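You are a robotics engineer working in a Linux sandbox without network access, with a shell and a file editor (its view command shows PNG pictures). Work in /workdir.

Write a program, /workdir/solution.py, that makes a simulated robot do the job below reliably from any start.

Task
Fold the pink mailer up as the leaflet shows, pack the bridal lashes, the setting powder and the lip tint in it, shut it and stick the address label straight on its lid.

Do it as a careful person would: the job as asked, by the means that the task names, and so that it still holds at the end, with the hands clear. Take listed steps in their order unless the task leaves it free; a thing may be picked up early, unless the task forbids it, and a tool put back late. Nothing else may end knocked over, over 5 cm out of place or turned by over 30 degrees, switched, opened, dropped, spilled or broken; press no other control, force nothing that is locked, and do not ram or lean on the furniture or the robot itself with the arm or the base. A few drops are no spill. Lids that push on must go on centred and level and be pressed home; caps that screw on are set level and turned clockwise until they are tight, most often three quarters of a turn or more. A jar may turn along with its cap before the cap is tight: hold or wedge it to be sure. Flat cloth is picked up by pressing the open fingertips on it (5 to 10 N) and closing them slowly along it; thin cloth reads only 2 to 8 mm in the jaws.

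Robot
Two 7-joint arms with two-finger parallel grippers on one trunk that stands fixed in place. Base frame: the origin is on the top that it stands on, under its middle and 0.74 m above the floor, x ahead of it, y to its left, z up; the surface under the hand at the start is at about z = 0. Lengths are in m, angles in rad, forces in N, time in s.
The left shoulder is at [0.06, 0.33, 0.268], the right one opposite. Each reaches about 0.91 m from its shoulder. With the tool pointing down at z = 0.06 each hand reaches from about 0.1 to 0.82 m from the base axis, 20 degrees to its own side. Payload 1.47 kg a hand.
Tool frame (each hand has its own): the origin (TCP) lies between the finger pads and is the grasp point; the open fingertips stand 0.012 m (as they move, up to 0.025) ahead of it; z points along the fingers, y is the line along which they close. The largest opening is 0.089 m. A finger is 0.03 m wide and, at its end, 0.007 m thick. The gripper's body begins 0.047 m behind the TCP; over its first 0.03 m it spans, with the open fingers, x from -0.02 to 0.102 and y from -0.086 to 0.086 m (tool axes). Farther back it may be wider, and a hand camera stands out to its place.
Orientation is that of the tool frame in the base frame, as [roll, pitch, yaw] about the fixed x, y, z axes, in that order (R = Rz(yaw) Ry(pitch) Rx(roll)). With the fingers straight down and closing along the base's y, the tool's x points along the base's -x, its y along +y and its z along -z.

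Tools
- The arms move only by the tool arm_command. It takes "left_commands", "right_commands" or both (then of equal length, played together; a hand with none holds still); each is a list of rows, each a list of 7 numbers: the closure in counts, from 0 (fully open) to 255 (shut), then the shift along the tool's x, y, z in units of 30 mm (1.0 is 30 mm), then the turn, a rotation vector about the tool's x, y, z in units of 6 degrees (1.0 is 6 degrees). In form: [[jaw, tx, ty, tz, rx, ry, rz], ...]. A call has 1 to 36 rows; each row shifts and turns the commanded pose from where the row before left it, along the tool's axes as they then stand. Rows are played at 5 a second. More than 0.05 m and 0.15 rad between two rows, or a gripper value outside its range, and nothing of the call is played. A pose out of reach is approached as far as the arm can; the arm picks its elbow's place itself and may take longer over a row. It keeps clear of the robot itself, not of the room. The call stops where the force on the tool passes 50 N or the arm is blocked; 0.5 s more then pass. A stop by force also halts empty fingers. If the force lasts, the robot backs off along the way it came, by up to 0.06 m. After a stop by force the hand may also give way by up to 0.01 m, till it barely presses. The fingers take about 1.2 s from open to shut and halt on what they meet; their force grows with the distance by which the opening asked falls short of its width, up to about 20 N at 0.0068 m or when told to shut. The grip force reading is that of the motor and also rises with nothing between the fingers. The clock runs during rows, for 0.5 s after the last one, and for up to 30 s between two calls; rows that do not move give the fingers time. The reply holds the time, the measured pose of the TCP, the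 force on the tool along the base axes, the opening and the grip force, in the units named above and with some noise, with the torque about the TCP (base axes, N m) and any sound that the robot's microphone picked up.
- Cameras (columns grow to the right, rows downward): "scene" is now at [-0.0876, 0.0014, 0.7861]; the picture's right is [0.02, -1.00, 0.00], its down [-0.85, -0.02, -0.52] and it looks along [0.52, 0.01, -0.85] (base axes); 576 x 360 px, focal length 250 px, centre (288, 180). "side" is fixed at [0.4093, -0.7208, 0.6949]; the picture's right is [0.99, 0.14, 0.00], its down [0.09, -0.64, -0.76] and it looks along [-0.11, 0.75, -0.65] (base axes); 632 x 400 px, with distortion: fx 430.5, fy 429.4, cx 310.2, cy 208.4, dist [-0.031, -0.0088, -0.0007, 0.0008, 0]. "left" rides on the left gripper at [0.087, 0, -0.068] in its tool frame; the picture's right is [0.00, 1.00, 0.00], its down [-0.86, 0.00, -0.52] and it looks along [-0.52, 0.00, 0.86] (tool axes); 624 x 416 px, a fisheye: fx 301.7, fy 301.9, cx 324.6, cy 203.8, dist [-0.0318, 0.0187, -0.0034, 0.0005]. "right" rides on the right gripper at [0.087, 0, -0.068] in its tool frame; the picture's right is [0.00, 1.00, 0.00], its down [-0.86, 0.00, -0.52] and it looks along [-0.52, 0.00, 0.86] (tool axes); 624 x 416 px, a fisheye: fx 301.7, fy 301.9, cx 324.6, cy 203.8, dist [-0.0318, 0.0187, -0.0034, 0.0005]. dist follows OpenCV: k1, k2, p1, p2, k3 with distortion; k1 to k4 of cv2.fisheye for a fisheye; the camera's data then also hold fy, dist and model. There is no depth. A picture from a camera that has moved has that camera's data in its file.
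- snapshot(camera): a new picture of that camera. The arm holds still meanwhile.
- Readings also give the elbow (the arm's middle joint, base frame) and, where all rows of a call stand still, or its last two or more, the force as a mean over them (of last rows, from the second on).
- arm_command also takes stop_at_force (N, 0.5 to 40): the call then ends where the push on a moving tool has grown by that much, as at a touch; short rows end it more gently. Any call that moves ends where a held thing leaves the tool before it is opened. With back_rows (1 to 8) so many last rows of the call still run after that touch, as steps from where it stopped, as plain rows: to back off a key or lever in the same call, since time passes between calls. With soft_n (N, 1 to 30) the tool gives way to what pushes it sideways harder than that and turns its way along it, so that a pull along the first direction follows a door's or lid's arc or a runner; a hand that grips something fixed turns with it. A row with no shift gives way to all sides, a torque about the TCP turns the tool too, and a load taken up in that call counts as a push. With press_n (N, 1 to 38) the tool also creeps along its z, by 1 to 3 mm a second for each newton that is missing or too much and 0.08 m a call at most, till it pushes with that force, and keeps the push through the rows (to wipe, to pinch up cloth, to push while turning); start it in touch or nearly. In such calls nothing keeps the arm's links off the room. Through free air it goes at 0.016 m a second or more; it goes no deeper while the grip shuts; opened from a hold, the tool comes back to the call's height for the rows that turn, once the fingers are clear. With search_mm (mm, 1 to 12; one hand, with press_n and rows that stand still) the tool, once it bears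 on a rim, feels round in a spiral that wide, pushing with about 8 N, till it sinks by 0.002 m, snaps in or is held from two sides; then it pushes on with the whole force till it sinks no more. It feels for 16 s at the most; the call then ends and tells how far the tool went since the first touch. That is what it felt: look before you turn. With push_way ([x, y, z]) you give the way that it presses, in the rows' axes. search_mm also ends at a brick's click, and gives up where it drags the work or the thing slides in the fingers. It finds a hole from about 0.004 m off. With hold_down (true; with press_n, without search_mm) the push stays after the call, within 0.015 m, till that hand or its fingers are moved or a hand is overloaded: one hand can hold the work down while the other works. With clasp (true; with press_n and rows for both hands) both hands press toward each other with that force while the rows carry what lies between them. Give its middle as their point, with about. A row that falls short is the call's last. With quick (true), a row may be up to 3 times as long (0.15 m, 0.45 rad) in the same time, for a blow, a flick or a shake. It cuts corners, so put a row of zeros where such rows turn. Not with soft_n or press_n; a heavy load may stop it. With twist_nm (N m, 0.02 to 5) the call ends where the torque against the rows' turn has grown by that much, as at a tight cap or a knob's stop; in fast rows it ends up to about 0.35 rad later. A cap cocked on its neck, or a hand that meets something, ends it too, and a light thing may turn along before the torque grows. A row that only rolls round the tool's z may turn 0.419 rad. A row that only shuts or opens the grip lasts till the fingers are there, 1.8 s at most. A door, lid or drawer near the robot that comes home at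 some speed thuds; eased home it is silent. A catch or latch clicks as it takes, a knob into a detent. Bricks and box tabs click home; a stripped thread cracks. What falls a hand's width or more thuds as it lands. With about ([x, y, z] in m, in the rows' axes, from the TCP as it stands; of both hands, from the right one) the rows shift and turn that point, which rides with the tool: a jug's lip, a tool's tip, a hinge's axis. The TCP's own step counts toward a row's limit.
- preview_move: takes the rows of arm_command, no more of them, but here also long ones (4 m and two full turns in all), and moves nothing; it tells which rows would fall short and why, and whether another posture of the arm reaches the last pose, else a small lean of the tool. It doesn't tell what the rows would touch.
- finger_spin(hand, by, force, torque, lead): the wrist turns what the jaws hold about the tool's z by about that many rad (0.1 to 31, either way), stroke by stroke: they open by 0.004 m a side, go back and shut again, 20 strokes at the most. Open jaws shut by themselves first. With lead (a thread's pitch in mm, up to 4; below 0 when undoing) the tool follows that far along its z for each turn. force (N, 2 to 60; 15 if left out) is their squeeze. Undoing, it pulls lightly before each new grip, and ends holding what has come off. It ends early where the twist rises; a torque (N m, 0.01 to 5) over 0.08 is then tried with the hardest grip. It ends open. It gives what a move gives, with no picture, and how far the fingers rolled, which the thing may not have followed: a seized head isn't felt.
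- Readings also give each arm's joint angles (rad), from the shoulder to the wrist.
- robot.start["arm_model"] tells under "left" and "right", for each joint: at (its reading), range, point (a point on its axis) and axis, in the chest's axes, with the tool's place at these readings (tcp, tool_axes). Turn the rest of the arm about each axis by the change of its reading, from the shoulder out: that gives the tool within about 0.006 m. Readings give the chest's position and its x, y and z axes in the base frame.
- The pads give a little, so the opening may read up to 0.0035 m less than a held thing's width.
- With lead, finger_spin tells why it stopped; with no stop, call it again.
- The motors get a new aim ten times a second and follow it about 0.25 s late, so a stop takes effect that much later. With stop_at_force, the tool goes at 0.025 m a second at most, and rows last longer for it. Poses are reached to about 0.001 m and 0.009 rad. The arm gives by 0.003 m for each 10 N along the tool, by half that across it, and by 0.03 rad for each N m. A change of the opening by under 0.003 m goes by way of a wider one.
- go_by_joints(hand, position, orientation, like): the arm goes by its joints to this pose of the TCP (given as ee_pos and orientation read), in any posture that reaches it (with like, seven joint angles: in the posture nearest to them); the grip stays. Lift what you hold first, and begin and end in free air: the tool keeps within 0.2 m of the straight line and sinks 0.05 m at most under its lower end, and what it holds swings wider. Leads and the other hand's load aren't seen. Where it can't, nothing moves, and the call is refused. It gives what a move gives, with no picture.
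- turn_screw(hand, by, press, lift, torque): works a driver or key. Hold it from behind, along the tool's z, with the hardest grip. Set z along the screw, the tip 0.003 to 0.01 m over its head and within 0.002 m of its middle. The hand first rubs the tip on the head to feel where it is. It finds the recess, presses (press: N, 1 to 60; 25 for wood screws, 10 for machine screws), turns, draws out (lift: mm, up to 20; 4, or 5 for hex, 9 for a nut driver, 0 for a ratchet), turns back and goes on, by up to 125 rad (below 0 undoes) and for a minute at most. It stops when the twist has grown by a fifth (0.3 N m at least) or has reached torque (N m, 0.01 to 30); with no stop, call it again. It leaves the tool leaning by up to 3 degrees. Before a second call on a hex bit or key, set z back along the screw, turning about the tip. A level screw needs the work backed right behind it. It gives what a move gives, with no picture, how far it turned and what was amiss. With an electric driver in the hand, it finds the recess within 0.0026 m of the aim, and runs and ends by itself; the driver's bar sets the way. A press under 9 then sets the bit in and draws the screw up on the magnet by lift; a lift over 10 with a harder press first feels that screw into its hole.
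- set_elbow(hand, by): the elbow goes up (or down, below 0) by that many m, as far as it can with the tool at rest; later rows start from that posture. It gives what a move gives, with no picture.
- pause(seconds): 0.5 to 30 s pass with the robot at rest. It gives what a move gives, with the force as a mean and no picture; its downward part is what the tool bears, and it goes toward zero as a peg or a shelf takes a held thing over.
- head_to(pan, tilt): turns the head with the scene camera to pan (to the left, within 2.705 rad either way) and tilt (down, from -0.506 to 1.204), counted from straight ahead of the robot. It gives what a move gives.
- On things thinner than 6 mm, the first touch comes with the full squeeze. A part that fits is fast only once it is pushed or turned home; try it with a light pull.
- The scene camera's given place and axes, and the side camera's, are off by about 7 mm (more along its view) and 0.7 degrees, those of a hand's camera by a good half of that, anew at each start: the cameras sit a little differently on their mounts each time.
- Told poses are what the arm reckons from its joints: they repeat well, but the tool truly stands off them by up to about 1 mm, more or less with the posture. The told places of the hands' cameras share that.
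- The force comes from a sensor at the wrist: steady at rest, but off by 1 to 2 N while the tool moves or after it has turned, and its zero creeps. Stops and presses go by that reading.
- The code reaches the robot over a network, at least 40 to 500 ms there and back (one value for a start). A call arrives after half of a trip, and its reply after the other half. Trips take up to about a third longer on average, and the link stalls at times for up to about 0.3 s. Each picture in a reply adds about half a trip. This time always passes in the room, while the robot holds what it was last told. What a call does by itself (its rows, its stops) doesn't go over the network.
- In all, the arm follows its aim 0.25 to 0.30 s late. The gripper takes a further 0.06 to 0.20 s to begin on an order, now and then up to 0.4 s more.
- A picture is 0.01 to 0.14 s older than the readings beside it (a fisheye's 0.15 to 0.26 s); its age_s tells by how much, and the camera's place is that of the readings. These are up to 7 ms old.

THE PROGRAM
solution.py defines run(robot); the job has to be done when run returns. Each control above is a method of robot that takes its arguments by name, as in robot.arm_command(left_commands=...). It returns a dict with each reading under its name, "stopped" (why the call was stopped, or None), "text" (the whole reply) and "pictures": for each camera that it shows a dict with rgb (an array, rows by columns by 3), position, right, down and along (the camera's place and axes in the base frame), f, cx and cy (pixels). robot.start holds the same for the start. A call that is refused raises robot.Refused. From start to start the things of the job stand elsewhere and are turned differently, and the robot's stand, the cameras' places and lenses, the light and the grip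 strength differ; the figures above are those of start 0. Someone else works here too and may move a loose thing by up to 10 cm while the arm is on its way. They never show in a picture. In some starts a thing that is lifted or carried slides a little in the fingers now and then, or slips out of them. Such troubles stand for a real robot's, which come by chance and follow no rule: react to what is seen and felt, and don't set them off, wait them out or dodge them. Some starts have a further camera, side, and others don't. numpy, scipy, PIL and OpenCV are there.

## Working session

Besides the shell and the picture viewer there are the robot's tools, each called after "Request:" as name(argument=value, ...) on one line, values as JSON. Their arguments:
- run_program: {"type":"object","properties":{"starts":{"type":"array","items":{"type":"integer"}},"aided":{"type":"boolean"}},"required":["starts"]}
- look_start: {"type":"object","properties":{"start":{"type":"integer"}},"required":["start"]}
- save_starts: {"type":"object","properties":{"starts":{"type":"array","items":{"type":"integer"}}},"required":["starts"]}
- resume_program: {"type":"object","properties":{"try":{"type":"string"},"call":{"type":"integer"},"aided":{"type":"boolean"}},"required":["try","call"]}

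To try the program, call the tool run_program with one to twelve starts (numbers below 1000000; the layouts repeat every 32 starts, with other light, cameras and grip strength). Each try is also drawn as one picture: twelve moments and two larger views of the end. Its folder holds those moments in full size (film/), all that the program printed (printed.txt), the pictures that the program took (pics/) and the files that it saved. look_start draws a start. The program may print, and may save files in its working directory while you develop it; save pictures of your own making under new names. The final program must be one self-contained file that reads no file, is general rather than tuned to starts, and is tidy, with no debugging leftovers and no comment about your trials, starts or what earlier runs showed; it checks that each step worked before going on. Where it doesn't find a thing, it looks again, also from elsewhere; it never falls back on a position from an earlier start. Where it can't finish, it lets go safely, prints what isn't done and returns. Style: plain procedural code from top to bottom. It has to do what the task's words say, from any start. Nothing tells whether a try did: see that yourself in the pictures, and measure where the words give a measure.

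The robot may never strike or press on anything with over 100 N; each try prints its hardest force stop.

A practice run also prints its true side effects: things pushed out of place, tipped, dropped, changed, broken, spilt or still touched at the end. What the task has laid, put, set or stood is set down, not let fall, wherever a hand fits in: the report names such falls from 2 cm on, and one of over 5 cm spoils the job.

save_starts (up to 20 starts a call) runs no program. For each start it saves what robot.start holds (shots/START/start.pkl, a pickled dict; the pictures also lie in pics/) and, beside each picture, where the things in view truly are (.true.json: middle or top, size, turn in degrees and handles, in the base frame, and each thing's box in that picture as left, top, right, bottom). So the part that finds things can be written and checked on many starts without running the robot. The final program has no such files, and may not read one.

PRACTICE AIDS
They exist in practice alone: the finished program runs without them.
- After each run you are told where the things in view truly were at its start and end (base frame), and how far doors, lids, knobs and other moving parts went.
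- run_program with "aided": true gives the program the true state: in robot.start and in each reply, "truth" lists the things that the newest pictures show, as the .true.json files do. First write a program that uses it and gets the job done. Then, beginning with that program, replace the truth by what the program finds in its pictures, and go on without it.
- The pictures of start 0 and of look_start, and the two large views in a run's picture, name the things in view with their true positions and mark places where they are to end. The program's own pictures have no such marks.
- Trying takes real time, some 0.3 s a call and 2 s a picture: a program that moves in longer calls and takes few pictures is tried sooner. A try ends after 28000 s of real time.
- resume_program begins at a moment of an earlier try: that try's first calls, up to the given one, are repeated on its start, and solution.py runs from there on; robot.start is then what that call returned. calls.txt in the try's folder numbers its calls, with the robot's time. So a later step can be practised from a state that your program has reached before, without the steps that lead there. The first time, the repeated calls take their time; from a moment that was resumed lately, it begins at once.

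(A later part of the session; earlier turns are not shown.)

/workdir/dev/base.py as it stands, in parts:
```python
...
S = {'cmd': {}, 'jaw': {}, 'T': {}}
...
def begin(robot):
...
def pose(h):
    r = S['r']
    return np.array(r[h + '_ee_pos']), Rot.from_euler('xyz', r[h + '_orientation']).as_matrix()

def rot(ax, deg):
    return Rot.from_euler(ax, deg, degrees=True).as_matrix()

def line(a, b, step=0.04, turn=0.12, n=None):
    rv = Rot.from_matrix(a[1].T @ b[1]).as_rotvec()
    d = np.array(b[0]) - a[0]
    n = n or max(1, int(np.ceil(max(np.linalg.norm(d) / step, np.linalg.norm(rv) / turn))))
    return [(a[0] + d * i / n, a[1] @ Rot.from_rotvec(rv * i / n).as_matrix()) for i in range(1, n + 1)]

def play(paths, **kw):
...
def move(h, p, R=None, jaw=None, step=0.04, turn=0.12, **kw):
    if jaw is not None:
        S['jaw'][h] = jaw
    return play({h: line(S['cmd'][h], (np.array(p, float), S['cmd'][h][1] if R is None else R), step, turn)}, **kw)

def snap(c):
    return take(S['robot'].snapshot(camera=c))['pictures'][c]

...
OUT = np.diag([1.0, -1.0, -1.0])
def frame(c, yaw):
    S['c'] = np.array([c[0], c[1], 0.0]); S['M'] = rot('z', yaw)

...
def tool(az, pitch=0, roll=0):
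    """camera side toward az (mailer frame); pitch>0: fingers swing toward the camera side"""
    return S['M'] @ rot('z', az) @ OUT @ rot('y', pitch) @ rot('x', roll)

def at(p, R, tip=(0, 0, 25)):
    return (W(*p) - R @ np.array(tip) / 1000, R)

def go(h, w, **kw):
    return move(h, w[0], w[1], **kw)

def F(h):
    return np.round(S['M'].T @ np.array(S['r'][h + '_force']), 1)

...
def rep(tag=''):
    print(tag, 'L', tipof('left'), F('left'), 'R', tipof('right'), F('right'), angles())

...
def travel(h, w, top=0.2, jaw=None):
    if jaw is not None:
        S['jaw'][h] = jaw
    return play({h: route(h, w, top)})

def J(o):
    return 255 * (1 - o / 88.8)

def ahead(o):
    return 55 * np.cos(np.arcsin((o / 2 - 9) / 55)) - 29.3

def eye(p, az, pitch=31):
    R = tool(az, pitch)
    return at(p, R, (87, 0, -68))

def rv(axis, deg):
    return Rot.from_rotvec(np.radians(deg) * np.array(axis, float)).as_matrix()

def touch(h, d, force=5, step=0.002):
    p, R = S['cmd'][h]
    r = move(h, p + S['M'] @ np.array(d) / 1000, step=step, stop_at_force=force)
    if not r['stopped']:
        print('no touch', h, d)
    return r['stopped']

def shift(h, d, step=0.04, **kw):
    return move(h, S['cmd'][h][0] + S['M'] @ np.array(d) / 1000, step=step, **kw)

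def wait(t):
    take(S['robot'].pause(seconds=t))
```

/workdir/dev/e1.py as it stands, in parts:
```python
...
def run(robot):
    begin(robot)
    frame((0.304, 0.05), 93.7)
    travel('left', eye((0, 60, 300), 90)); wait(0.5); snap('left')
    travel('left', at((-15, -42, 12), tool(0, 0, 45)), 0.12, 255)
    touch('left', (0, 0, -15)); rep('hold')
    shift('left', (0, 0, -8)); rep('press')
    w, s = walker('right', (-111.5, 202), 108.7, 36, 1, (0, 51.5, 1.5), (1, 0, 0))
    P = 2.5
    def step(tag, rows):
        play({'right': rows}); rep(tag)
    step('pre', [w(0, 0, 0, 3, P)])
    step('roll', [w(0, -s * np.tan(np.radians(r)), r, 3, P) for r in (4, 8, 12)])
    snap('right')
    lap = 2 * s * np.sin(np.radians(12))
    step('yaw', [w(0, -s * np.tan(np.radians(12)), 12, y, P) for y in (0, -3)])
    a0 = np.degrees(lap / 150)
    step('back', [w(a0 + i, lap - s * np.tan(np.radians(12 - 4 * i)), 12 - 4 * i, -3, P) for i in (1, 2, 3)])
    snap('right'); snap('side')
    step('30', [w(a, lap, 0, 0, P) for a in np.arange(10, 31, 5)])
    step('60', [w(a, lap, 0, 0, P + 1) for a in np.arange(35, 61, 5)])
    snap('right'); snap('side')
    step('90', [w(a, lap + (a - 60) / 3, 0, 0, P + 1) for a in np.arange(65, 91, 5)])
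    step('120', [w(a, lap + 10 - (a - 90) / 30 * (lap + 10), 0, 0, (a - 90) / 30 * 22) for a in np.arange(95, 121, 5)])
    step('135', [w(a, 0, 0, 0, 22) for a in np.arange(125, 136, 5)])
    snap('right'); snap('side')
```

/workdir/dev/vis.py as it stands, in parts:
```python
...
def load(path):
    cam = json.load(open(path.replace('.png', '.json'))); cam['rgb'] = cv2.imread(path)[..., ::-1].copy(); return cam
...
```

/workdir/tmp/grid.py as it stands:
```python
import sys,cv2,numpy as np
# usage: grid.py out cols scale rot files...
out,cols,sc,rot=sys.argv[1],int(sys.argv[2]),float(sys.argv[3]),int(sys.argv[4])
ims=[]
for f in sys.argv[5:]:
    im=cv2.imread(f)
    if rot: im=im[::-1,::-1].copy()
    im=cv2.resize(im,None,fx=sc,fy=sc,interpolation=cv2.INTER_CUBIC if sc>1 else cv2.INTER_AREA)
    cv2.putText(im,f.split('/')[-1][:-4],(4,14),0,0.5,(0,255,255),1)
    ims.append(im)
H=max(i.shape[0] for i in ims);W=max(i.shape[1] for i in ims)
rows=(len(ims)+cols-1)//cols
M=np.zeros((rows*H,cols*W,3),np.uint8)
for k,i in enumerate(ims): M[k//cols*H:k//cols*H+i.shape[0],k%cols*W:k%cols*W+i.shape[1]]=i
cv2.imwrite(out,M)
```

Request:
run_program(starts=[0], aided=true)

```text
start 0: the program ran to its end; ended at 41 s after 27 calls; force stops 0; side effects: gift is still touched; picture: runs/017_start0/film.png
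truly, at the start (base frame, m): pink mailer middle [0.304, 0.05, 0.002], turned 94.0 degrees; bridal lashes middle [0.377, -0.289, 0.013], turned 89.0 degrees; pink mailer inside top [0.3, 0.05, 0.003], turned 94.0 degrees; setting powder middle [0.221, -0.285, 0.013], turned 89.0 degrees; lip tint middle [0.299, -0.287, 0.014], turned 89.0 degrees; address label middle [0.313, 0.386, 0.076], turned 79.0 degrees; pink mailer right front ear middle [0.381, 0.168, 0.002], turned to -0.0 degrees (shut 90.0, open 0.0); pink mailer front wall middle [0.39, 0.056, 0.002], turned to 0.0 degrees (shut 90.0, open 0.0); pink mailer right outer wall middle [0.296, 0.178, 0.002], turned to -0.0 degrees (shut 90.0, open 0.0); order tray middle [0.297, -0.287, 0.006], turned 89.0 degrees; pink mailer right wall top middle [0.294, 0.215, 0.002], turned to -0.0 degrees (shut 90.0, open 0.0); pink mailer left inner wall middle [0.317, -0.152, 0.002], turned to -0.0 degrees (shut 90.0, open 0.0); pink mailer right inner wall middle [0.291, 0.252, 0.002], turned to -0.0 degrees (shut 90.0, open 0.0); pink mailer left front ear middle [0.396, -0.057, 0.002], turned to -0.0 degrees (shut 90.0, open 0.0); pink mailer left wall top middle [0.315, -0.116, 0.002], turned to -0.0 degrees (shut 90.0, open 0.0); pink mailer right back ear middle [0.213, 0.157, 0.002], turned to 0.0 degrees (shut 90.0, open 0.0)
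truly, at the end (base frame, m): pink mailer middle [0.313, 0.053, 0.002], turned 94.0 degrees; bridal lashes middle [0.377, -0.289, 0.013], turned 89.0 degrees; pink mailer inside top [0.309, 0.053, 0.003], turned 94.0 degrees; setting powder middle [0.221, -0.285, 0.013], turned 89.0 degrees; lip tint middle [0.299, -0.287, 0.014], turned 89.0 degrees; address label middle [0.313, 0.386, 0.076], turned 79.0 degrees; pink mailer front wall middle [0.398, 0.059, 0.002], turned to 0.1 degrees (shut 90.0, open 0.0); pink mailer left front ear middle [0.404, -0.054, 0.002], turned to 0.0 degrees (shut 90.0, open 0.0); pink mailer left outer wall middle [0.321, -0.075, 0.002], turned to 0.0 degrees (shut 90.0, open 0.0); pink mailer left wall top middle [0.323, -0.112, 0.002], turned to -0.0 degrees (shut 90.0, open 0.0); pink mailer right front ear middle [0.39, 0.171, 0.002], turned to 0.0 degrees (shut 90.0, open 0.0); pink mailer back wall middle [0.227, 0.048, 0.002], turned to 0.0 degrees (shut 90.0, open 0.0); pink mailer left back ear middle [0.236, -0.065, 0.002], turned to 0.0 degrees (shut 90.0, open 0.0); pink mailer left inner wall middle [0.326, -0.149, 0.002], turned to -0.0 degrees (shut 90.0, open 0.0); pink mailer right outer wall middle [0.305, 0.181, 0.002], turned to 0.0 degrees (shut 90.0, open 0.0); pink mailer right back ear middle [0.221, 0.16, 0.002], turned to 0.0 degrees (shut 90.0, open 0.0)
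truly, parts that move: pink mailer right front ear turns from 90 (shut) to 0 (open) degrees: -0 at the start, -0 to -0 on the way, 0 at the end; pink mailer front wall turns from 90 (shut) to 0 (open) degrees: 0 at the start, 0 to 0.1 on the way, 0.1 at the end; pink mailer right outer wall turns from 90 (shut) to 0 (open) degrees: -0 at the start, -0 to -0 on the way, 0 at the end; pink mailer right wall top turns from 90 (shut) to 0 (open) degrees: -0 at the start, -0 to -0 on the way, -0 at the end; pink mailer left inner wall turns from 90 (shut) to 0 (open) degrees: -0 at the start, -0 to -0 on the way, -0 at the end; pink mailer right inner wall turns from 90 (shut) to 0 (open) degrees: -0 at the start, -0 to -0 on the way, -0 at the end; pink mailer left front ear turns from 90 (shut) to 0 (open) degrees: -0 at the start, -0 to -0 on the way, 0 at the end; pink mailer left wall top turns from 90 (shut) to 0 (open) degrees: -0 at the start, -0 to -0 on the way, -0 at the end
hold L [-14.5 -41.7   6.1] [-0.  -0.3  0.5] R [-317.5  -57.1  296.5] [-0.4 -0.2 -0.1]  c=[0.304, 0.05, 0.002] yaw=94.0 tilt=0
press L [-14.5 -41.7   5.8] [ 4.8  5.8 22.4] R [-317.5  -57.1  296.6] [-0.2  0.  -0.1]  c=[0.304, 0.05, 0.002] yaw=94.0 tilt=0
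no touch right [  3.8474 -11.3665  -0.    ]
z 0.741360134997859 gap -6.947693709325009 [-0.4  0.7  0.6]
pre L [-14.4 -42.5   6.1] [ 0.3 -0.8  1.3] R [-113.2  209.6    0.5] [-0.4  1.3  0.3]  c=[0.313, 0.053, 0.002] yaw=94.0 tilt=0
roll L [-14.5 -42.3   6.1] [ 0.1 -0.5  1.4] R [-113.9  209.7    5.2] [ 0.3 -0.5  0.6]  c=[0.313, 0.053, 0.002] yaw=94.0 tilt=0
yaw L [-14.5 -42.3   6.1] [ 0.2 -0.5  1.5] R [-115.4  208.7    4.8] [ 0.   0.1 -0.4]  c=[0.313, 0.053, 0.002] yaw=94.0 tilt=0
back L [-14.5 -42.3   6.1] [-0.3 -0.6  1.5] R [-114.8  207.9    7.9] [ 0.1  0.2 -0.2]  c=[0.313, 0.053, 0.002] yaw=94.0 tilt=0
30 L [-14.5 -42.3   6.1] [-0.1 -0.5  1.5] R [-112.   190.8   62.9] [-0.2  0.1  0. ]  c=[0.313, 0.053, 0.002] yaw=94.0 tilt=0
60 L [-14.5 -42.3   6.1] [-0.1 -0.6  1.3] R [-108.4  139.3  115.1] [-0.7 -0.1 -0.2]  c=[0.313, 0.053, 0.002] yaw=94.0 tilt=0
90 L [-14.5 -42.3   6.1] [-0.2 -0.1  1.4] R [-102.    69.   126.1] [-0.7 -0.5 -0.1]  c=[0.313, 0.053, 0.002] yaw=94.0 tilt=0
120 L [-14.5 -42.3   6.1] [-0.2 -0.5  1.2] R [-99.1   6.7 110.5] [-0.8 -0.4  0.1]  c=[0.313, 0.053, 0.002] yaw=94.0 tilt=0
135 L [-14.5 -42.3   6.1] [-0.4 -0.3  1.2] R [-98.1 -18.6  91.4] [-0.6 -0.7  0. ]  c=[0.313, 0.053, 0.002] yaw=94.0 tilt=0
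```

```bash
cd /workdir
cat >> dev/base.py <<'EOF'

def hold(h, n=25, rows=3):
    way = S['cmd'][h][1].T @ [0, 0, -1.0]
    return play({h: [S['cmd'][h]] * rows}, press_n=n, hold_down=True, push_way=way.tolist())
EOF
python3 - <<'EOF'
s=open('/workdir/dev/e1.py').read()
s=s.replace("""    touch('left', (0, 0, -15)); rep('hold')
    shift('left', (0, 0, -8)); rep('press')
""","""    hold('left'); rep('press')
""").replace("(-15, -42, 12)","(-15, -42, 8)")
open('/workdir/dev/e1.py','w').write(s)
EOF
cat dev/base.py dev/e1.py > solution.py
```

```text
(no output)
```

Request:
run_program(starts=[0], aided=true)

```text
start 0: the program ran to its end; ended at 39 s after 26 calls; force stops 0; side effects: gift is still touched; gift front is still touched; picture: runs/018_start0/film.png
truly, at the start (base frame, m): pink mailer middle [0.304, 0.05, 0.002], turned 94.0 degrees; bridal lashes middle [0.377, -0.289, 0.013], turned 89.0 degrees; pink mailer inside top [0.3, 0.05, 0.003], turned 94.0 degrees; setting powder middle [0.221, -0.285, 0.013], turned 89.0 degrees; lip tint middle [0.299, -0.287, 0.014], turned 89.0 degrees; address label middle [0.313, 0.386, 0.076], turned 79.0 degrees; pink mailer right front ear middle [0.381, 0.168, 0.002], turned to -0.0 degrees (shut 90.0, open 0.0); pink mailer front wall middle [0.39, 0.056, 0.002], turned to 0.0 degrees (shut 90.0, open 0.0); pink mailer right outer wall middle [0.296, 0.178, 0.002], turned to -0.0 degrees (shut 90.0, open 0.0); order tray middle [0.297, -0.287, 0.006], turned 89.0 degrees; pink mailer right wall top middle [0.294, 0.215, 0.002], turned to -0.0 degrees (shut 90.0, open 0.0); pink mailer left inner wall middle [0.317, -0.152, 0.002], turned to -0.0 degrees (shut 90.0, open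 0.0); pink mailer right inner wall middle [0.291, 0.252, 0.002], turned to -0.0 degrees (shut 90.0, open 0.0); pink mailer left front ear middle [0.396, -0.057, 0.002], turned to -0.0 degrees (shut 90.0, open 0.0); pink mailer left wall top middle [0.315, -0.116, 0.002], turned to -0.0 degrees (shut 90.0, open 0.0); pink mailer right back ear middle [0.213, 0.157, 0.002], turned to 0.0 degrees (shut 90.0, open 0.0)
truly, at the end (base frame, m): pink mailer middle [0.306, 0.049, 0.002], turned 94.0 degrees; bridal lashes middle [0.377, -0.289, 0.013], turned 89.0 degrees; pink mailer inside top [0.302, 0.049, 0.003], turned 94.0 degrees; setting powder middle [0.221, -0.285, 0.013], turned 89.0 degrees; lip tint middle [0.299, -0.287, 0.014], turned 89.0 degrees; address label middle [0.313, 0.386, 0.076], turned 79.0 degrees; pink mailer front wall middle [0.391, 0.055, 0.002], turned to 0.1 degrees (shut 90.0, open 0.0); pink mailer left front ear middle [0.397, -0.057, 0.002], turned to 0.0 degrees (shut 90.0, open 0.0); pink mailer left outer wall middle [0.314, -0.078, 0.002], turned to 0.1 degrees (shut 90.0, open 0.0); pink mailer right front ear middle [0.383, 0.167, 0.002], turned to 0.0 degrees (shut 90.0, open 0.0); pink mailer left wall top middle [0.317, -0.116, 0.002], turned to -0.0 degrees (shut 90.0, open 0.0); pink mailer back wall middle [0.22, 0.044, 0.002], turned to -0.1 degrees (shut 90.0, open 0.0); pink mailer left inner wall middle [0.319, -0.153, 0.002], turned to -0.0 degrees (shut 90.0, open 0.0); pink mailer right outer wall middle [0.298, 0.177, 0.002], turned to 0.0 degrees (shut 90.0, open 0.0); pink mailer left back ear middle [0.229, -0.068, 0.002], turned to -0.0 degrees (shut 90.0, open 0.0); pink mailer right wall top middle [0.295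, 0.215, 0.002], turned to -0.0 degrees (shut 90.0, open 0.0)
truly, parts that move: pink mailer right front ear turns from 90 (shut) to 0 (open) degrees: -0 at the start, -0 to -0 on the way, 0 at the end; pink mailer front wall turns from 90 (shut) to 0 (open) degrees: 0 at the start, 0 to 1 on the way, 0.1 at the end; pink mailer right outer wall turns from 90 (shut) to 0 (open) degrees: -0 at the start, -0 to -0 on the way, 0 at the end; pink mailer right wall top turns from 90 (shut) to 0 (open) degrees: -0 at the start, -0 to -0 on the way, -0 at the end; pink mailer left inner wall turns from 90 (shut) to 0 (open) degrees: -0 at the start, -0 to -0 on the way, -0 at the end; pink mailer right inner wall turns from 90 (shut) to 0 (open) degrees: -0 at the start, -0 to -0 on the way, -0 at the end; pink mailer left front ear turns from 90 (shut) to 0 (open) degrees: -0 at the start, -0 to -0 on the way, 0 at the end; pink mailer left wall top turns from 90 (shut) to 0 (open) degrees: -0 at the start, -0 to -0 on the way, -0 at the end
press L [-14.8 -41.7   5.9] [ 7.5  7.3 27.7] R [-317.5  -57.   296.6] [-0.2 -0.3 -0.2]  c=[0.304, 0.05, 0.002] yaw=94.0 tilt=0
z 0.341360134997858 gap -0.371527491505399 [0.2 0.9 0. ]
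pre L [-15.3 -42.6   5.7] [ 5.5  4.1 23.4] R [-116.2  217.5    0.6] [-2.1  7.4  2.7]  c=[0.305, 0.05, 0.002] yaw=94.0 tilt=0
roll L [-15.1 -43.2   5.8] [ 5.3  4.2 25.7] R [-115.7  216.8    5.1] [-0.2  3.8  0.4] bw=1 fw=1 llw=-2 l=1 c=[0.306, 0.05, 0.002] yaw=94.0 tilt=1
yaw L [-15.2 -43.3   5.8] [ 4.9  4.2 25.6] R [-117.8  215.3    5. ] [ 0.1  1.8 -0.5]  c=[0.306, 0.05, 0.002] yaw=94.0 tilt=0
back L [-15.2 -43.4   5.8] [ 4.8  3.9 25.6] R [-115.9  214.1    7.3] [ 0.3  0.3 -0.1] llw=1 c=[0.306, 0.05, 0.002] yaw=94.0 tilt=0
30 L [-15.2 -43.4   5.8] [ 4.8  3.8 25.8] R [-112.7  196.    66. ] [ 0.2  0.2 -0.5] llw=1 c=[0.306, 0.05, 0.002] yaw=94.0 tilt=0
60 L [-15.3 -43.4   5.8] [ 4.6  3.8 25.5] R [-110.1  142.1  119.5] [-0.4 -0.2 -0.2] llw=1 c=[0.306, 0.05, 0.002] yaw=94.0 tilt=0
90 L [-15.3 -43.5   5.8] [ 4.6  3.6 25.3] R [-104.2   69.1  131. ] [-0.4 -0.4 -0.5] llw=1 c=[0.306, 0.049, 0.002] yaw=94.0 tilt=0
120 L [-15.3 -43.5   5.8] [ 4.3  3.7 25.3] R [-101.6    3.5  114.1] [-0.8 -0.4 -0.2]  c=[0.306, 0.049, 0.002] yaw=94.0 tilt=0
135 L [-15.4 -43.5   5.8] [ 4.2  3.6 25.2] R [-100.8  -23.2   94.9] [-0.7 -0.2 -0.5]  c=[0.306, 0.049, 0.002] yaw=94.0 tilt=0
```

```bash
cd /workdir && cat runs/018_start0/calls.txt | cut -c1-150; python3 tmp/grid.py tmp/a.png 2 1 0 $(ls runs/018_start0/pics/*right.png | sed -n 2,3p) $(ls runs/018_start0/pics/*side.png | sed -n 2,3p)
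```

```text
1 1.9 s arm_command
2 3.1 s pause
3 3.3 s snapshot
4 11.3 s arm_command
5 13.1 s arm_command
6 14.4 s arm_command
7 17.6 s arm_command
8 19.5 s arm_command
9 20.4 s arm_command
10 22.9 s arm_command
11 23.9 s arm_command
12 25.3 s arm_command
13 25.5 s snapshot
14 26.8 s arm_command
15 28.2 s arm_command
16 28.4 s snapshot
17 28.7 s snapshot
18 30.5 s arm_command
19 32.4 s arm_command
20 32.6 s snapshot
21 32.9 s snapshot
22 35.0 s arm_command
23 36.9 s arm_command
24 38.2 s arm_command
25 38.4 s snapshot
26 38.7 s snapshot
```

View /workdir/tmp/a.png

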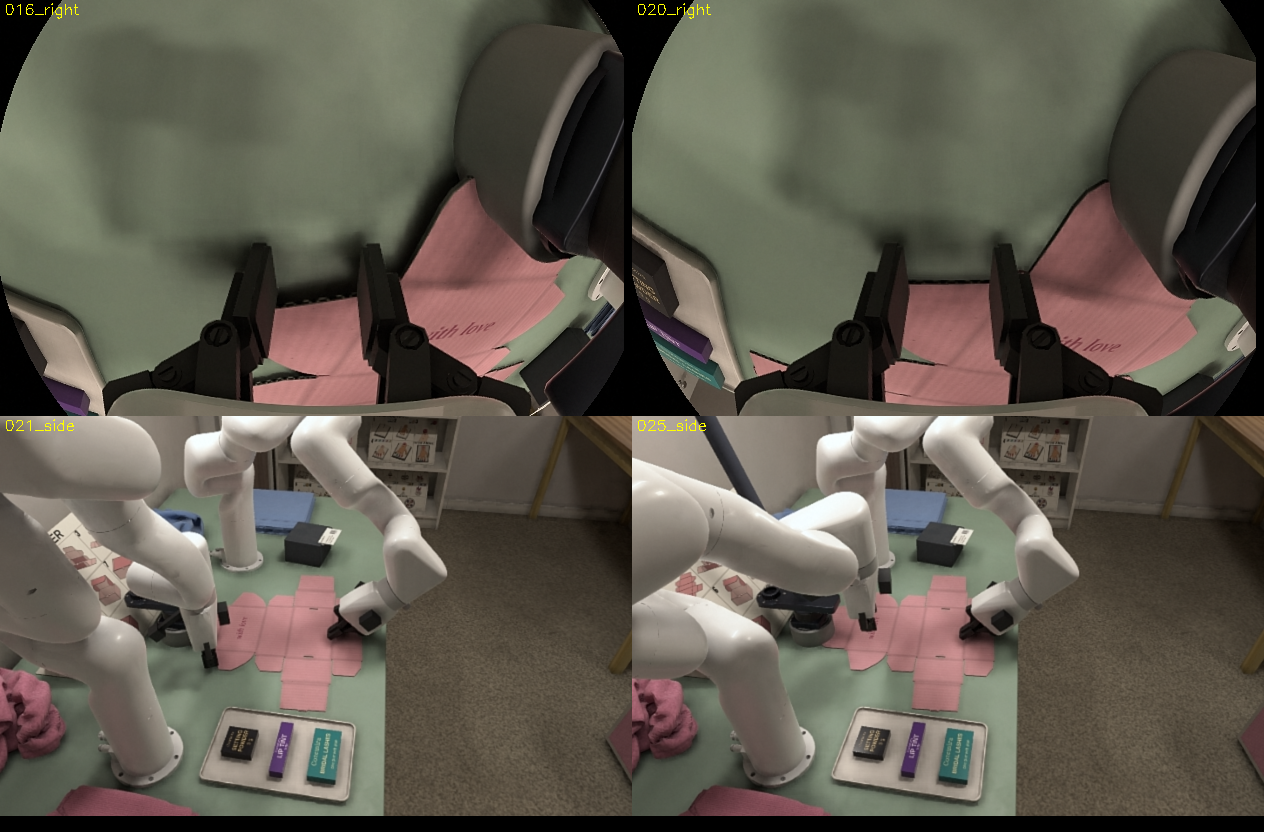

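```bash
cd /workdir && cat >> dev/base.py <<'EOF'

def hold(h, n=33, bias=(0, 0)):
    way = (S['cmd'][h][1].T @ [0, 0, -1.0]).tolist()
    play({h: [S['cmd'][h]] * 2}, press_n=n, hold_down=True, push_way=way)
    f = F(h); p, R = S['cmd'][h]
    d = S['M'] @ np.r_[f[:2] - bias, 0] / 2500
    play({h: [(p + d, R)] * 2}, press_n=n, hold_down=True, push_way=way)
    print('hold', f, F(h))

def walk(h, mid, az, o, sa, crease, axis, rise=8, N=7, upto=35):
    s = o / 2 + 2.3; t = ahead(o)
    n = np.array([np.cos(np.radians(az)), np.sin(np.radians(az)), 0])
    R0 = rot('z', az) @ OUT
    mid = np.array([mid[0], mid[1], 0.0]); crease = np.array(crease, float)
    off = np.zeros(3)
    def w(alpha, lap, roll=0, yaw=0, press=0, pitch=0):
        Rf = rv(axis, alpha)
        R = Rf @ R0 @ rot('y', -(alpha + pitch)) @ rot('z', sa * yaw) @ rot('x', -sa * roll)
        p = crease + Rf @ (mid - n * (press - s * np.sin(np.radians(abs(yaw)))) - crease) + off
        return at(p, S['M'] @ R, (-16, 0, t - lap + s * np.tan(np.radians(roll))))
    a = w(0, 0, 0, 3, -5)
    travel(h, (a[0] + [0, 0, 0.005], a[1]), 0.12, J(o))
    touch(h, (0, 0, -10))
    off[2] = (pose(h)[0][2] - a[0][2]) * 1000 + 0.4
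    go(h, w(0, 0, 0, 3, -1))
    roll = np.degrees(np.arcsin(rise / 2 / s))
    a0 = np.degrees(rise / np.linalg.norm(np.cross(mid - crease, axis)))
    rows = [w(0, 0, 0, 3, 0)] * 4 + [w(0, 0, roll * k, 3) for k in (0.5, 1)] + [w(0, 0, roll, y) for y in (0, -3, -3)]
    rows += [w(a0 * (1 + k), rise, roll * (1 - k), -3) for k in (0.5, 1)]
    rows += [w(a, rise) for a in np.linspace(2 * a0, upto, 7)[1:]]
    play({h: rows}, press_n=N, push_way=[-1, 0, 0])
    d = S['M'].T @ (pose(h)[0] - rows[-1][0]) * 1000
    print('walk z', round(off[2], 1), 'drift', np.round(d, 1))
    return w
EOF
cat > dev/e1.py <<'EOF'

def run(robot):
    begin(robot)
    frame((0.304, 0.05), 93.7)
    travel('left', at((0, 25, 8), tool(0, 0, -35)), 0.12, 255)
    hold('left', bias=(0, 3)); rep('press')
    w = walk('right', (0, -120.3), -90, 50, 1, (0, -51.5, 1.5), (-1, 0, 0)); rep('walked')
    def step(tag, rows):
        play({'right': rows}); rep(tag)
    step('90', [w(a, 8 + (a - 35) / 55 * 9, pitch=(a - 35) / 55 * 15) for a in np.arange(40, 91, 10)])
    def ov(a): return w(a, 0, press=17, pitch=15)
    step('133', [ov(a) for a in (100, 110, 120, 130, 135)])
    snap('right'); snap('side')
    for t in (0.5, 10, 30):
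        wait(t); rep(f'held {t}')
        step('rel', [ov(a) for a in (125, 110, 95)] + [w(a, 17, pitch=15) for a in (80, 65, 50)])
        wait(5); rep('5s')
        if t < 30: step('133', [w(a, 17, pitch=15) for a in (65, 80)] + [ov(a) for a in (95, 110, 125, 135)])
    wait(20); rep('25s')
EOF
cat dev/base.py dev/e1.py > solution.py
```

```text
(no output)
```

Request:
run_program(starts=[0], aided=true)

```text
start 0: the program ran to its end; ended at 120 s after 24 calls; force stops 0; side effects: gift is still touched; picture: runs/019_start0/film.png
truly, at the start (base frame, m): pink mailer middle [0.304, 0.05, 0.002], turned 94.0 degrees; bridal lashes middle [0.377, -0.289, 0.013], turned 89.0 degrees; pink mailer inside top [0.3, 0.05, 0.003], turned 94.0 degrees; setting powder middle [0.221, -0.285, 0.013], turned 89.0 degrees; lip tint middle [0.299, -0.287, 0.014], turned 89.0 degrees; address label middle [0.313, 0.386, 0.076], turned 79.0 degrees; pink mailer right front ear middle [0.381, 0.168, 0.002], turned to -0.0 degrees (shut 90.0, open 0.0); pink mailer front wall middle [0.39, 0.056, 0.002], turned to 0.0 degrees (shut 90.0, open 0.0); pink mailer right outer wall middle [0.296, 0.178, 0.002], turned to -0.0 degrees (shut 90.0, open 0.0); order tray middle [0.297, -0.287, 0.006], turned 89.0 degrees; pink mailer right wall top middle [0.294, 0.215, 0.002], turned to -0.0 degrees (shut 90.0, open 0.0); pink mailer left inner wall middle [0.317, -0.152, 0.002], turned to -0.0 degrees (shut 90.0, open 0.0); pink mailer right inner wall middle [0.291, 0.252, 0.002], turned to -0.0 degrees (shut 90.0, open 0.0); pink mailer left front ear middle [0.396, -0.057, 0.002], turned to -0.0 degrees (shut 90.0, open 0.0); pink mailer left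 wall top middle [0.315, -0.116, 0.002], turned to -0.0 degrees (shut 90.0, open 0.0); pink mailer right back ear middle [0.213, 0.157, 0.002], turned to 0.0 degrees (shut 90.0, open 0.0)
truly, at the end (base frame, m): pink mailer middle [0.304, 0.049, 0.002], turned 94.0 degrees; bridal lashes middle [0.377, -0.289, 0.013], turned 89.0 degrees; pink mailer inside top [0.3, 0.049, 0.003], turned 94.0 degrees; setting powder middle [0.221, -0.285, 0.013], turned 89.0 degrees; lip tint middle [0.299, -0.287, 0.014], turned 89.0 degrees; address label middle [0.313, 0.386, 0.076], turned 79.0 degrees; pink mailer back wall middle [0.218, 0.044, 0.002], turned to 0.0 degrees (shut 90.0, open 0.0); pink mailer front wall middle [0.362, 0.053, 0.035], turned to 79.9 degrees (shut 90.0, open 0.0); pink mailer left back ear middle [0.227, -0.068, 0.002], turned to 0.1 degrees (shut 90.0, open 0.0); pink mailer right back ear middle [0.213, 0.156, 0.002], turned to 0.1 degrees (shut 90.0, open 0.0); pink mailer right front ear middle [0.354, 0.166, 0.034], turned to -0.6 degrees (shut 90.0, open 0.0); pink mailer left front ear middle [0.369, -0.059, 0.034], turned to -0.6 degrees (shut 90.0, open 0.0); pink mailer lid middle [0.134, 0.038, 0.002], turned to -0.0 degrees (shut 90.0, open 0.0); pink mailer left outer wall middle [0.313, -0.078, 0.002], turned to 0.0 degrees (shut 90.0, open 0.0); pink mailer right outer wall middle [0.296, 0.177, 0.002], turned to 0.1 degrees (shut 90.0, open 0.0); pink mailer left lid wing middle [0.142, -0.069, 0.002], turned to -0.0 degrees (shut 90.0, open 0.0)
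truly, parts that move: pink mailer right front ear turns from 90 (shut) to 0 (open) degrees: -0 at the start, -0.6 to -0 on the way, -0.6 at the end; pink mailer front wall turns from 90 (shut) to 0 (open) degrees: 0 at the start, 0 to 134.5 on the way, 79.9 at the end; pink mailer right outer wall turns from 90 (shut) to 0 (open) degrees: -0 at the start, -0 to 0.1 on the way, 0.1 at the end; pink mailer right wall top turns from 90 (shut) to 0 (open) degrees: -0 at the start, -0 to -0 on the way, -0 at the end; pink mailer left inner wall turns from 90 (shut) to 0 (open) degrees: -0 at the start, -0 to -0 on the way, -0 at the end; pink mailer right inner wall turns from 90 (shut) to 0 (open) degrees: -0 at the start, -0 to -0 on the way, -0 at the end; pink mailer left front ear turns from 90 (shut) to 0 (open) degrees: -0 at the start, -0.6 to -0 on the way, -0.6 at the end; pink mailer left wall top turns from 90 (shut) to 0 (open) degrees: -0 at the start, -0 to -0 on the way, -0 at the end
hold [ 8.3  6.4 22.8] [ 3.3  1.  29.4]
press L [-0.2 25.4  3.1] [ 3.3  1.  29.4] R [-317.5  -57.1  296.6] [-0.  -0.5 -0.1]  c=[0.305, 0.05, 0.002] yaw=94.0 tilt=0
walk z 1.1 drift [-0.6 -0.7 -0.3]
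walked L [-0.3 25.5  3.1] [ 3.5  1.4 32.5] R [  -0.6 -125.5   30.8] [ 0.4 -4.6 -1.8] fw=34 c=[0.305, 0.05, 0.002] yaw=94.0 tilt=0
90 L [-0.3 25.5  3.1] [ 3.5  1.6 32.5] R [  0.9 -62.4  50.9] [ 1.  -3.   1.1] fw=96 c=[0.305, 0.05, 0.002] yaw=94.0 tilt=0
133 L [-0.3 25.5  3.1] [ 3.6  1.5 32.4] R [  0.9 -30.1  36.3] [-0.1 -3.4  1.1] fw=134 c=[0.305, 0.05, 0.002] yaw=94.0 tilt=0
held 0.5 L [-0.3 25.5  3.1] [ 3.4  1.6 32.8] R [  0.9 -30.   36.2] [ 0.1 -2.8  1.2] fw=134 c=[0.304, 0.05, 0.002] yaw=94.0 tilt=0
rel L [-0.3 25.5  3.1] [ 3.4  1.7 32.6] R [   0.6 -105.6   32.7] [ 0.4 -0.   0. ] fw=73 c=[0.304, 0.05, 0.002] yaw=94.0 tilt=0
5s L [-0.3 25.5  3.1] [ 3.4  1.7 32.4] R [   0.4 -105.1   32.6] [0.4 0.2 0.2] fw=73 c=[0.304, 0.05, 0.002] yaw=94.0 tilt=0
133 L [-0.3 25.5  3.1] [ 3.5  1.5 32.6] R [  0.7 -29.8  36.1] [-0.1 -3.1  1.1] fw=134 c=[0.304, 0.05, 0.002] yaw=94.0 tilt=0
held 10 L [-0.4 25.6  3.1] [ 3.4  1.7 32.7] R [  0.7 -29.5  36.1] [-0.1 -2.7  1.2] fw=134 c=[0.304, 0.05, 0.002] yaw=94.0 tilt=0
rel L [-0.4 25.6  3.1] [ 3.6  2.3 33. ] R [   1.  -105.6   32.3] [0.9 0.1 0.1] fw=80 c=[0.304, 0.05, 0.002] yaw=94.0 tilt=0
5s L [-0.4 25.6  3.1] [ 3.3  1.6 32.7] R [   0.6 -105.3   32.2] [0.5 0.3 0.1] fw=80 c=[0.304, 0.05, 0.002] yaw=94.0 tilt=0
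133 L [-0.4 25.6  3.1] [ 3.6  1.7 32.8] R [  0.4 -30.   36.1] [-0.6 -1.9  3. ] fw=134 c=[0.304, 0.05, 0.002] yaw=94.0 tilt=0
held 30 L [-0.4 25.7  3.1] [ 4.   3.4 33.5] R [  0.4 -29.7  36.1] [ 0.4 -1.9  2.5] fw=134 c=[0.304, 0.05, 0.002] yaw=94.0 tilt=0
rel L [-0.4 25.7  3.1] [ 3.6  3.5 33.1] R [   0.5 -105.6   32.4] [ 0.4 -0.   0.6] fw=80 c=[0.304, 0.05, 0.002] yaw=94.0 tilt=0
5s L [-0.6 25.6  3.1] [ 3.9  3.6 33.5] R [   0.4 -105.5   32.6] [ 0.2 -0.   0.9] fw=80 c=[0.304, 0.05, 0.002] yaw=94.0 tilt=0
25s L [-0.7 25.5  3.1] [ 3.9  3.3 33.3] R [   0.4 -105.5   32.6] [-0.2  0.3  0.7] fw=80 c=[0.304, 0.049, 0.002] yaw=94.0 tilt=0
```

```bash
cd /workdir
cat >> dev/base.py <<'EOF'

def refr():
    m = S['T']['pink mailer']; c = np.array(m['centre'])
    a = S['T'].get('left outer wall'); b = S['T'].get('right outer wall')
    yaw = m['yaw']
    if 'left outer wall' in S['seen'] and 'right outer wall' in S['seen']:
        d = np.array(b['pivot']) - a['pivot']; yaw = (yaw + 2 * np.degrees(np.arctan2(d[1], d[0]))) / 3
        c = (c + b['pivot'] + a['pivot']) / 3
    frame(c, yaw); print('frame', c[:2], round(yaw, 2))

def step(h, tag, rows, **kw):
    path = []
    last = S['cmd'][h]
    for w in rows:
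        path += [q + tuple(w[2:]) for q in line(last, w, 0.045, 0.14)]
        last = w
    r = play({h: path}, **kw); rep(tag)
    return r

def up(h, d=0.1):
    p, R = S['cmd'][h]
    return move(h, p + [0, 0, d])
EOF
cat > dev/e1.py <<'EOF'

def run(robot):
    begin(robot)
    frame((0.304, 0.05), 93.7)
    travel('left', eye((0, 60, 300), 0)); snap('left')
    travel('left', at((-15, -27, 9), tool(0, 0, 47)), 0.12, 255)
    hold('left', bias=(0, -3))
    w = walk('right', (-111.5, 202), 108.7, 36, 1, (0, 51.5, 1.5), (1, 0, 0), rise=8, N=6, upto=30); rep('walked')
    step('right', '90', [w(a, 8 + (a - 30) / 60 * 9, press=1) for a in np.arange(40, 91, 10)])
    def ov(a): return w(a, 0, press=22)
    step('right', '130', [ov(a) for a in (100, 110, 120, 130)])
    step('right', '140', [ov(a) for a in (135, 140)])
    snap('side'); snap('left'); wait(5); rep()
    step('right', 'rel', [ov(a) for a in (125, 110, 95)] + [w(a, 17, pitch=10) for a in (80, 70)])
    shift('right', (-80, 0, 30))
    snap('side'); snap('scene')
    up('left', 0.02)
    go('left', at((50, 0, 20), tool(0, 0, 0)))
    go('left', at((50, 23, 7), tool(0, -10, 0)))
    hold('left', bias=(0, 3)); refr()
    travel('right', at((-200, -140, 150), tool(-90)))
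    w = walk('right', (-45, -120.3), -90, 44, 1, (0, -51.5, 1.5), (-1, 0, 0)); rep('walked')
    step('right', '90', [w(a, 8 + (a - 35) / 55 * 9, pitch=(a - 35) / 55 * 25) for a in np.arange(40, 91, 10)])
    def ov(a): return w(a, 0, press=17, pitch=25)
    step('right', '138', [ov(a) for a in (100, 110, 120, 130, 138)])
    snap('side'); snap('scene'); wait(5)
    step('right', 'rel', [ov(a) for a in (125, 110, 95)] + [w(a, 17, pitch=25) for a in (80, 65)])
    snap('side'); snap('scene')
EOF
cat dev/base.py dev/e1.py > solution.py
```

```text
(no output)
```

Request:
run_program(starts=[0], aided=true)

```text
start 0: the program ran to its end; ended at 74 s after 38 calls; force stops 0; side effects: gift is still touched; picture: runs/020_start0/film.png
truly, at the start (base frame, m): pink mailer middle [0.304, 0.05, 0.002], turned 94.0 degrees; bridal lashes middle [0.377, -0.289, 0.013], turned 89.0 degrees; pink mailer inside top [0.3, 0.05, 0.003], turned 94.0 degrees; setting powder middle [0.221, -0.285, 0.013], turned 89.0 degrees; lip tint middle [0.299, -0.287, 0.014], turned 89.0 degrees; address label middle [0.313, 0.386, 0.076], turned 79.0 degrees; pink mailer right front ear middle [0.381, 0.168, 0.002], turned to -0.0 degrees (shut 90.0, open 0.0); pink mailer front wall middle [0.39, 0.056, 0.002], turned to 0.0 degrees (shut 90.0, open 0.0); pink mailer right outer wall middle [0.296, 0.178, 0.002], turned to -0.0 degrees (shut 90.0, open 0.0); order tray middle [0.297, -0.287, 0.006], turned 89.0 degrees; pink mailer right wall top middle [0.294, 0.215, 0.002], turned to -0.0 degrees (shut 90.0, open 0.0); pink mailer left inner wall middle [0.317, -0.152, 0.002], turned to -0.0 degrees (shut 90.0, open 0.0); pink mailer right inner wall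 middle [0.291, 0.252, 0.002], turned to -0.0 degrees (shut 90.0, open 0.0); pink mailer left front ear middle [0.396, -0.057, 0.002], turned to -0.0 degrees (shut 90.0, open 0.0); pink mailer left wall top middle [0.315, -0.116, 0.002], turned to -0.0 degrees (shut 90.0, open 0.0); pink mailer right back ear middle [0.213, 0.157, 0.002], turned to 0.0 degrees (shut 90.0, open 0.0)
truly, at the end (base frame, m): pink mailer middle [0.289, 0.045, 0.002], turned 85.0 degrees; bridal lashes middle [0.377, -0.289, 0.013], turned 89.0 degrees; pink mailer inside top [0.285, 0.045, 0.003], turned 85.0 degrees; setting powder middle [0.221, -0.285, 0.013], turned 89.0 degrees; lip tint middle [0.299, -0.287, 0.014], turned 89.0 degrees; address label middle [0.313, 0.386, 0.076], turned 79.0 degrees; pink mailer front wall middle [0.357, 0.039, 0.031], turned to 60.2 degrees (shut 90.0, open 0.0); pink mailer right outer wall middle [0.299, 0.172, 0.002], turned to 0.2 degrees (shut 90.0, open 0.0); pink mailer right back ear middle [0.214, 0.164, 0.002], turned to 0.1 degrees (shut 90.0, open 0.0); pink mailer back wall middle [0.203, 0.052, 0.002], turned to 0.1 degrees (shut 90.0, open 0.0); pink mailer right front ear middle [0.366, 0.152, 0.03], turned to 0.0 degrees (shut 90.0, open 0.0); pink mailer left front ear middle [0.347, -0.073, 0.03], turned to 0.2 degrees (shut 90.0, open 0.0); pink mailer right wall top middle [0.302, 0.21, 0.002], turned to 0.0 degrees (shut 90.0, open 0.0); pink mailer right inner wall middle [0.305, 0.247, 0.002], turned to 0.0 degrees (shut 90.0, open 0.0); pink mailer right lid wing middle [0.128, 0.166, 0.002], turned to 0.0 degrees (shut 90.0, open 0.0); pink mailer left outer wall middle [0.278, -0.083, 0.002], turned to 0.1 degrees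 (shut 90.0, open 0.0)
truly, parts that move: pink mailer right front ear turns from 90 (shut) to 0 (open) degrees: -0 at the start, -0 to -0 on the way, 0 at the end; pink mailer front wall turns from 90 (shut) to 0 (open) degrees: 0 at the start, 0 to 104.7 on the way, 60.2 at the end; pink mailer right outer wall turns from 90 (shut) to 0 (open) degrees: -0 at the start, -0 to 0.4 on the way, 0.2 at the end; pink mailer right wall top turns from 90 (shut) to 0 (open) degrees: -0 at the start, -0 to -0 on the way, 0 at the end; pink mailer left inner wall turns from 90 (shut) to 0 (open) degrees: -0 at the start, -0.1 to -0 on the way, -0.1 at the end; pink mailer right inner wall turns from 90 (shut) to 0 (open) degrees: -0 at the start, -0 to -0 on the way, 0 at the end; pink mailer left front ear turns from 90 (shut) to 0 (open) degrees: -0 at the start, -0 to 0.2 on the way, 0.2 at the end; pink mailer left wall top turns from 90 (shut) to 0 (open) degrees: -0 at the start, -0.1 to -0 on the way, -0.1 at the end
hold [ 7.8  5.  25.2] [ 3.4  1.2 29.9]
   ! right hand out of reach, approached as far as the arm can: row 6 (row 6: joint 4 at its end (1 is at the shoulder); short by 0.0 m and 0.017 rad)
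walk z 0.9 drift [ -3.4  18.3 -63.9]
walked L [-15.5 -27.1   6.3] [ 3.5  1.4 32. ] R [-117.7  217.2    4.3] [0.3 5.8 0.6] bw=2 llw=-2 l=1 c=[0.304, 0.05, 0.002] yaw=94.0 tilt=0
90 L [-15.4 -28.5   6.2] [ 3.4 -0.3 31.1] R [-106.8   67.3  135.9] [-0.8 -0.3 -0.2] fw=1 c=[0.306, 0.05, 0.002] yaw=94.0 tilt=0
130 L [-15.4 -28.5   6.2] [ 3.2 -0.6 31.2] R [-102.4  -16.7  103.4] [-0.8  0.1 -0.3] fw=1 c=[0.306, 0.05, 0.002] yaw=94.0 tilt=0
140 L [-15.4 -28.5   6.2] [ 3.2 -0.4 31.3] R [-102.8  -32.9   88.3] [-0.8 -0.6 -0.1] fw=1 c=[0.306, 0.05, 0.002] yaw=94.0 tilt=0
 L [-15.5 -28.4   6.2] [ 3.1 -0.4 31.3] R [-102.8  -32.8   88.4] [-0.8 -0.5 -0.3] fw=1 c=[0.306, 0.05, 0.002] yaw=94.0 tilt=0
rel L [-15.5 -28.4   6.2] [ 3.1 -0.5 31.4] R [-107.5  116.4  124.7] [-0.5 -1.   0.1] fw=1 c=[0.306, 0.05, 0.002] yaw=94.0 tilt=0
hold [ 4.6  1.2 41.6] [-0.5 -1.1 30.7]
frame [0.303 0.047] 94.0
walk z 1.2 drift [-0.7  1.1 -0.8]
walked L [51.6 17.5  4.4] [-1.   1.6 31.7] R [ -45.7 -123.7   31.2] [-0.5 -3.9 -2.1] fw=32 c=[0.301, 0.047, 0.002] yaw=93.0 tilt=0
90 L [51.6 17.5  4.4] [-1.   1.8 31.7] R [-43.7 -58.5  49.7] [ 0.3 -3.   2.7] fw=96 c=[0.301, 0.047, 0.002] yaw=93.0 tilt=0
138 L [52.1 21.   4.4] [-1.3 12.1 34.6] R [-42.3 -33.2  37.4] [  2.3 -11.4   7.4] fw=105 c=[0.289, 0.045, 0.002] yaw=86.0 tilt=0
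rel L [52.1 20.6  4.3] [-0.3  7.5 32.6] R [-43.9 -86.8  41.8] [0.9 0.5 0.3] fw=60 c=[0.289, 0.045, 0.002] yaw=85.0 tilt=0
```

```bash
cd /workdir && python3 - <<'EOF'
import pickle,numpy as np
np.set_printoptions(suppress=True,precision=4)
s=pickle.load(open('shots/0/start.pkl','rb'))
m=s['arm_model']['right']
for k,v in m.items():
    if isinstance(v,list) and isinstance(v[0],dict):
        for j in v: print(j)
    else: print(k,v)
EOF
cat > dev/e1.py <<'EOF'

def run(robot):
    begin(robot)
    frame((0.35, 0.0), 90)
    out = []
    travel('left', eye((150, 0, 300), 180, 121 - 0) if False else eye((130, 0, 300), 0, -59), 0.2)
    for az, o in ((0, 0), (0, 40), (0, 88.8), (-90, 0)):
        travel('right', at((-100, 0, 200), tool(az - 180 if az == 0 else az)), 0.2, J(o)); wait(1.5)
        snap('left'); print(az, o, pose('right')[0].tolist(), S['r']['right_orientation'], S['r']['right_opening'])
EOF
cat dev/base.py dev/e1.py > solution.py; python3 tmp/grid.py tmp/a.png 2 1 0 $(ls runs/020_start0/pics/*side.png | sed -n 4p) $(ls runs/020_start0/pics/*scene.png | sed -n 3p)
```

```text
at [1.08891, -0.68906, -0.63059, 2.23681, -0.38572, 1.49313, -2.53771]
range [[-3.05433, 3.05433], [-2.02458, 2.05949], [-3.05433, 3.05433], [-0.05236, 3.15905], [-3.05433, 3.05433], [-1.65806, 3.10669], [-3.05433, 3.05433]]
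point [[0.06, -0.33, 0.0], [0.06, -0.33, 0.0], [-0.0263, -0.4951, 0.2262], [0.0163, -0.4804, 0.2531], [0.318, -0.307, 0.2998], [0.318, -0.307, 0.2998], [0.3809, -0.2635, 0.2031]]
axis [[0.0, 0.0, 1.0], [-0.8861, 0.4634, 0.0], [-0.2947, -0.5635, 0.7718], [-0.5048, 0.7776, 0.3749], [0.8201, 0.5676, -0.073], [-0.5691, 0.8222, -0.0003], [0.004, 0.0024, -1.0]]
slides [False, False, False, False, False, False, False]
tcp [0.3815, -0.2632, 0.0533]
tool_axes [[-1.0, -0.0016, -0.004], [-0.0016, 1.0, 0.0024], [0.004, 0.0024, -1.0]]
```

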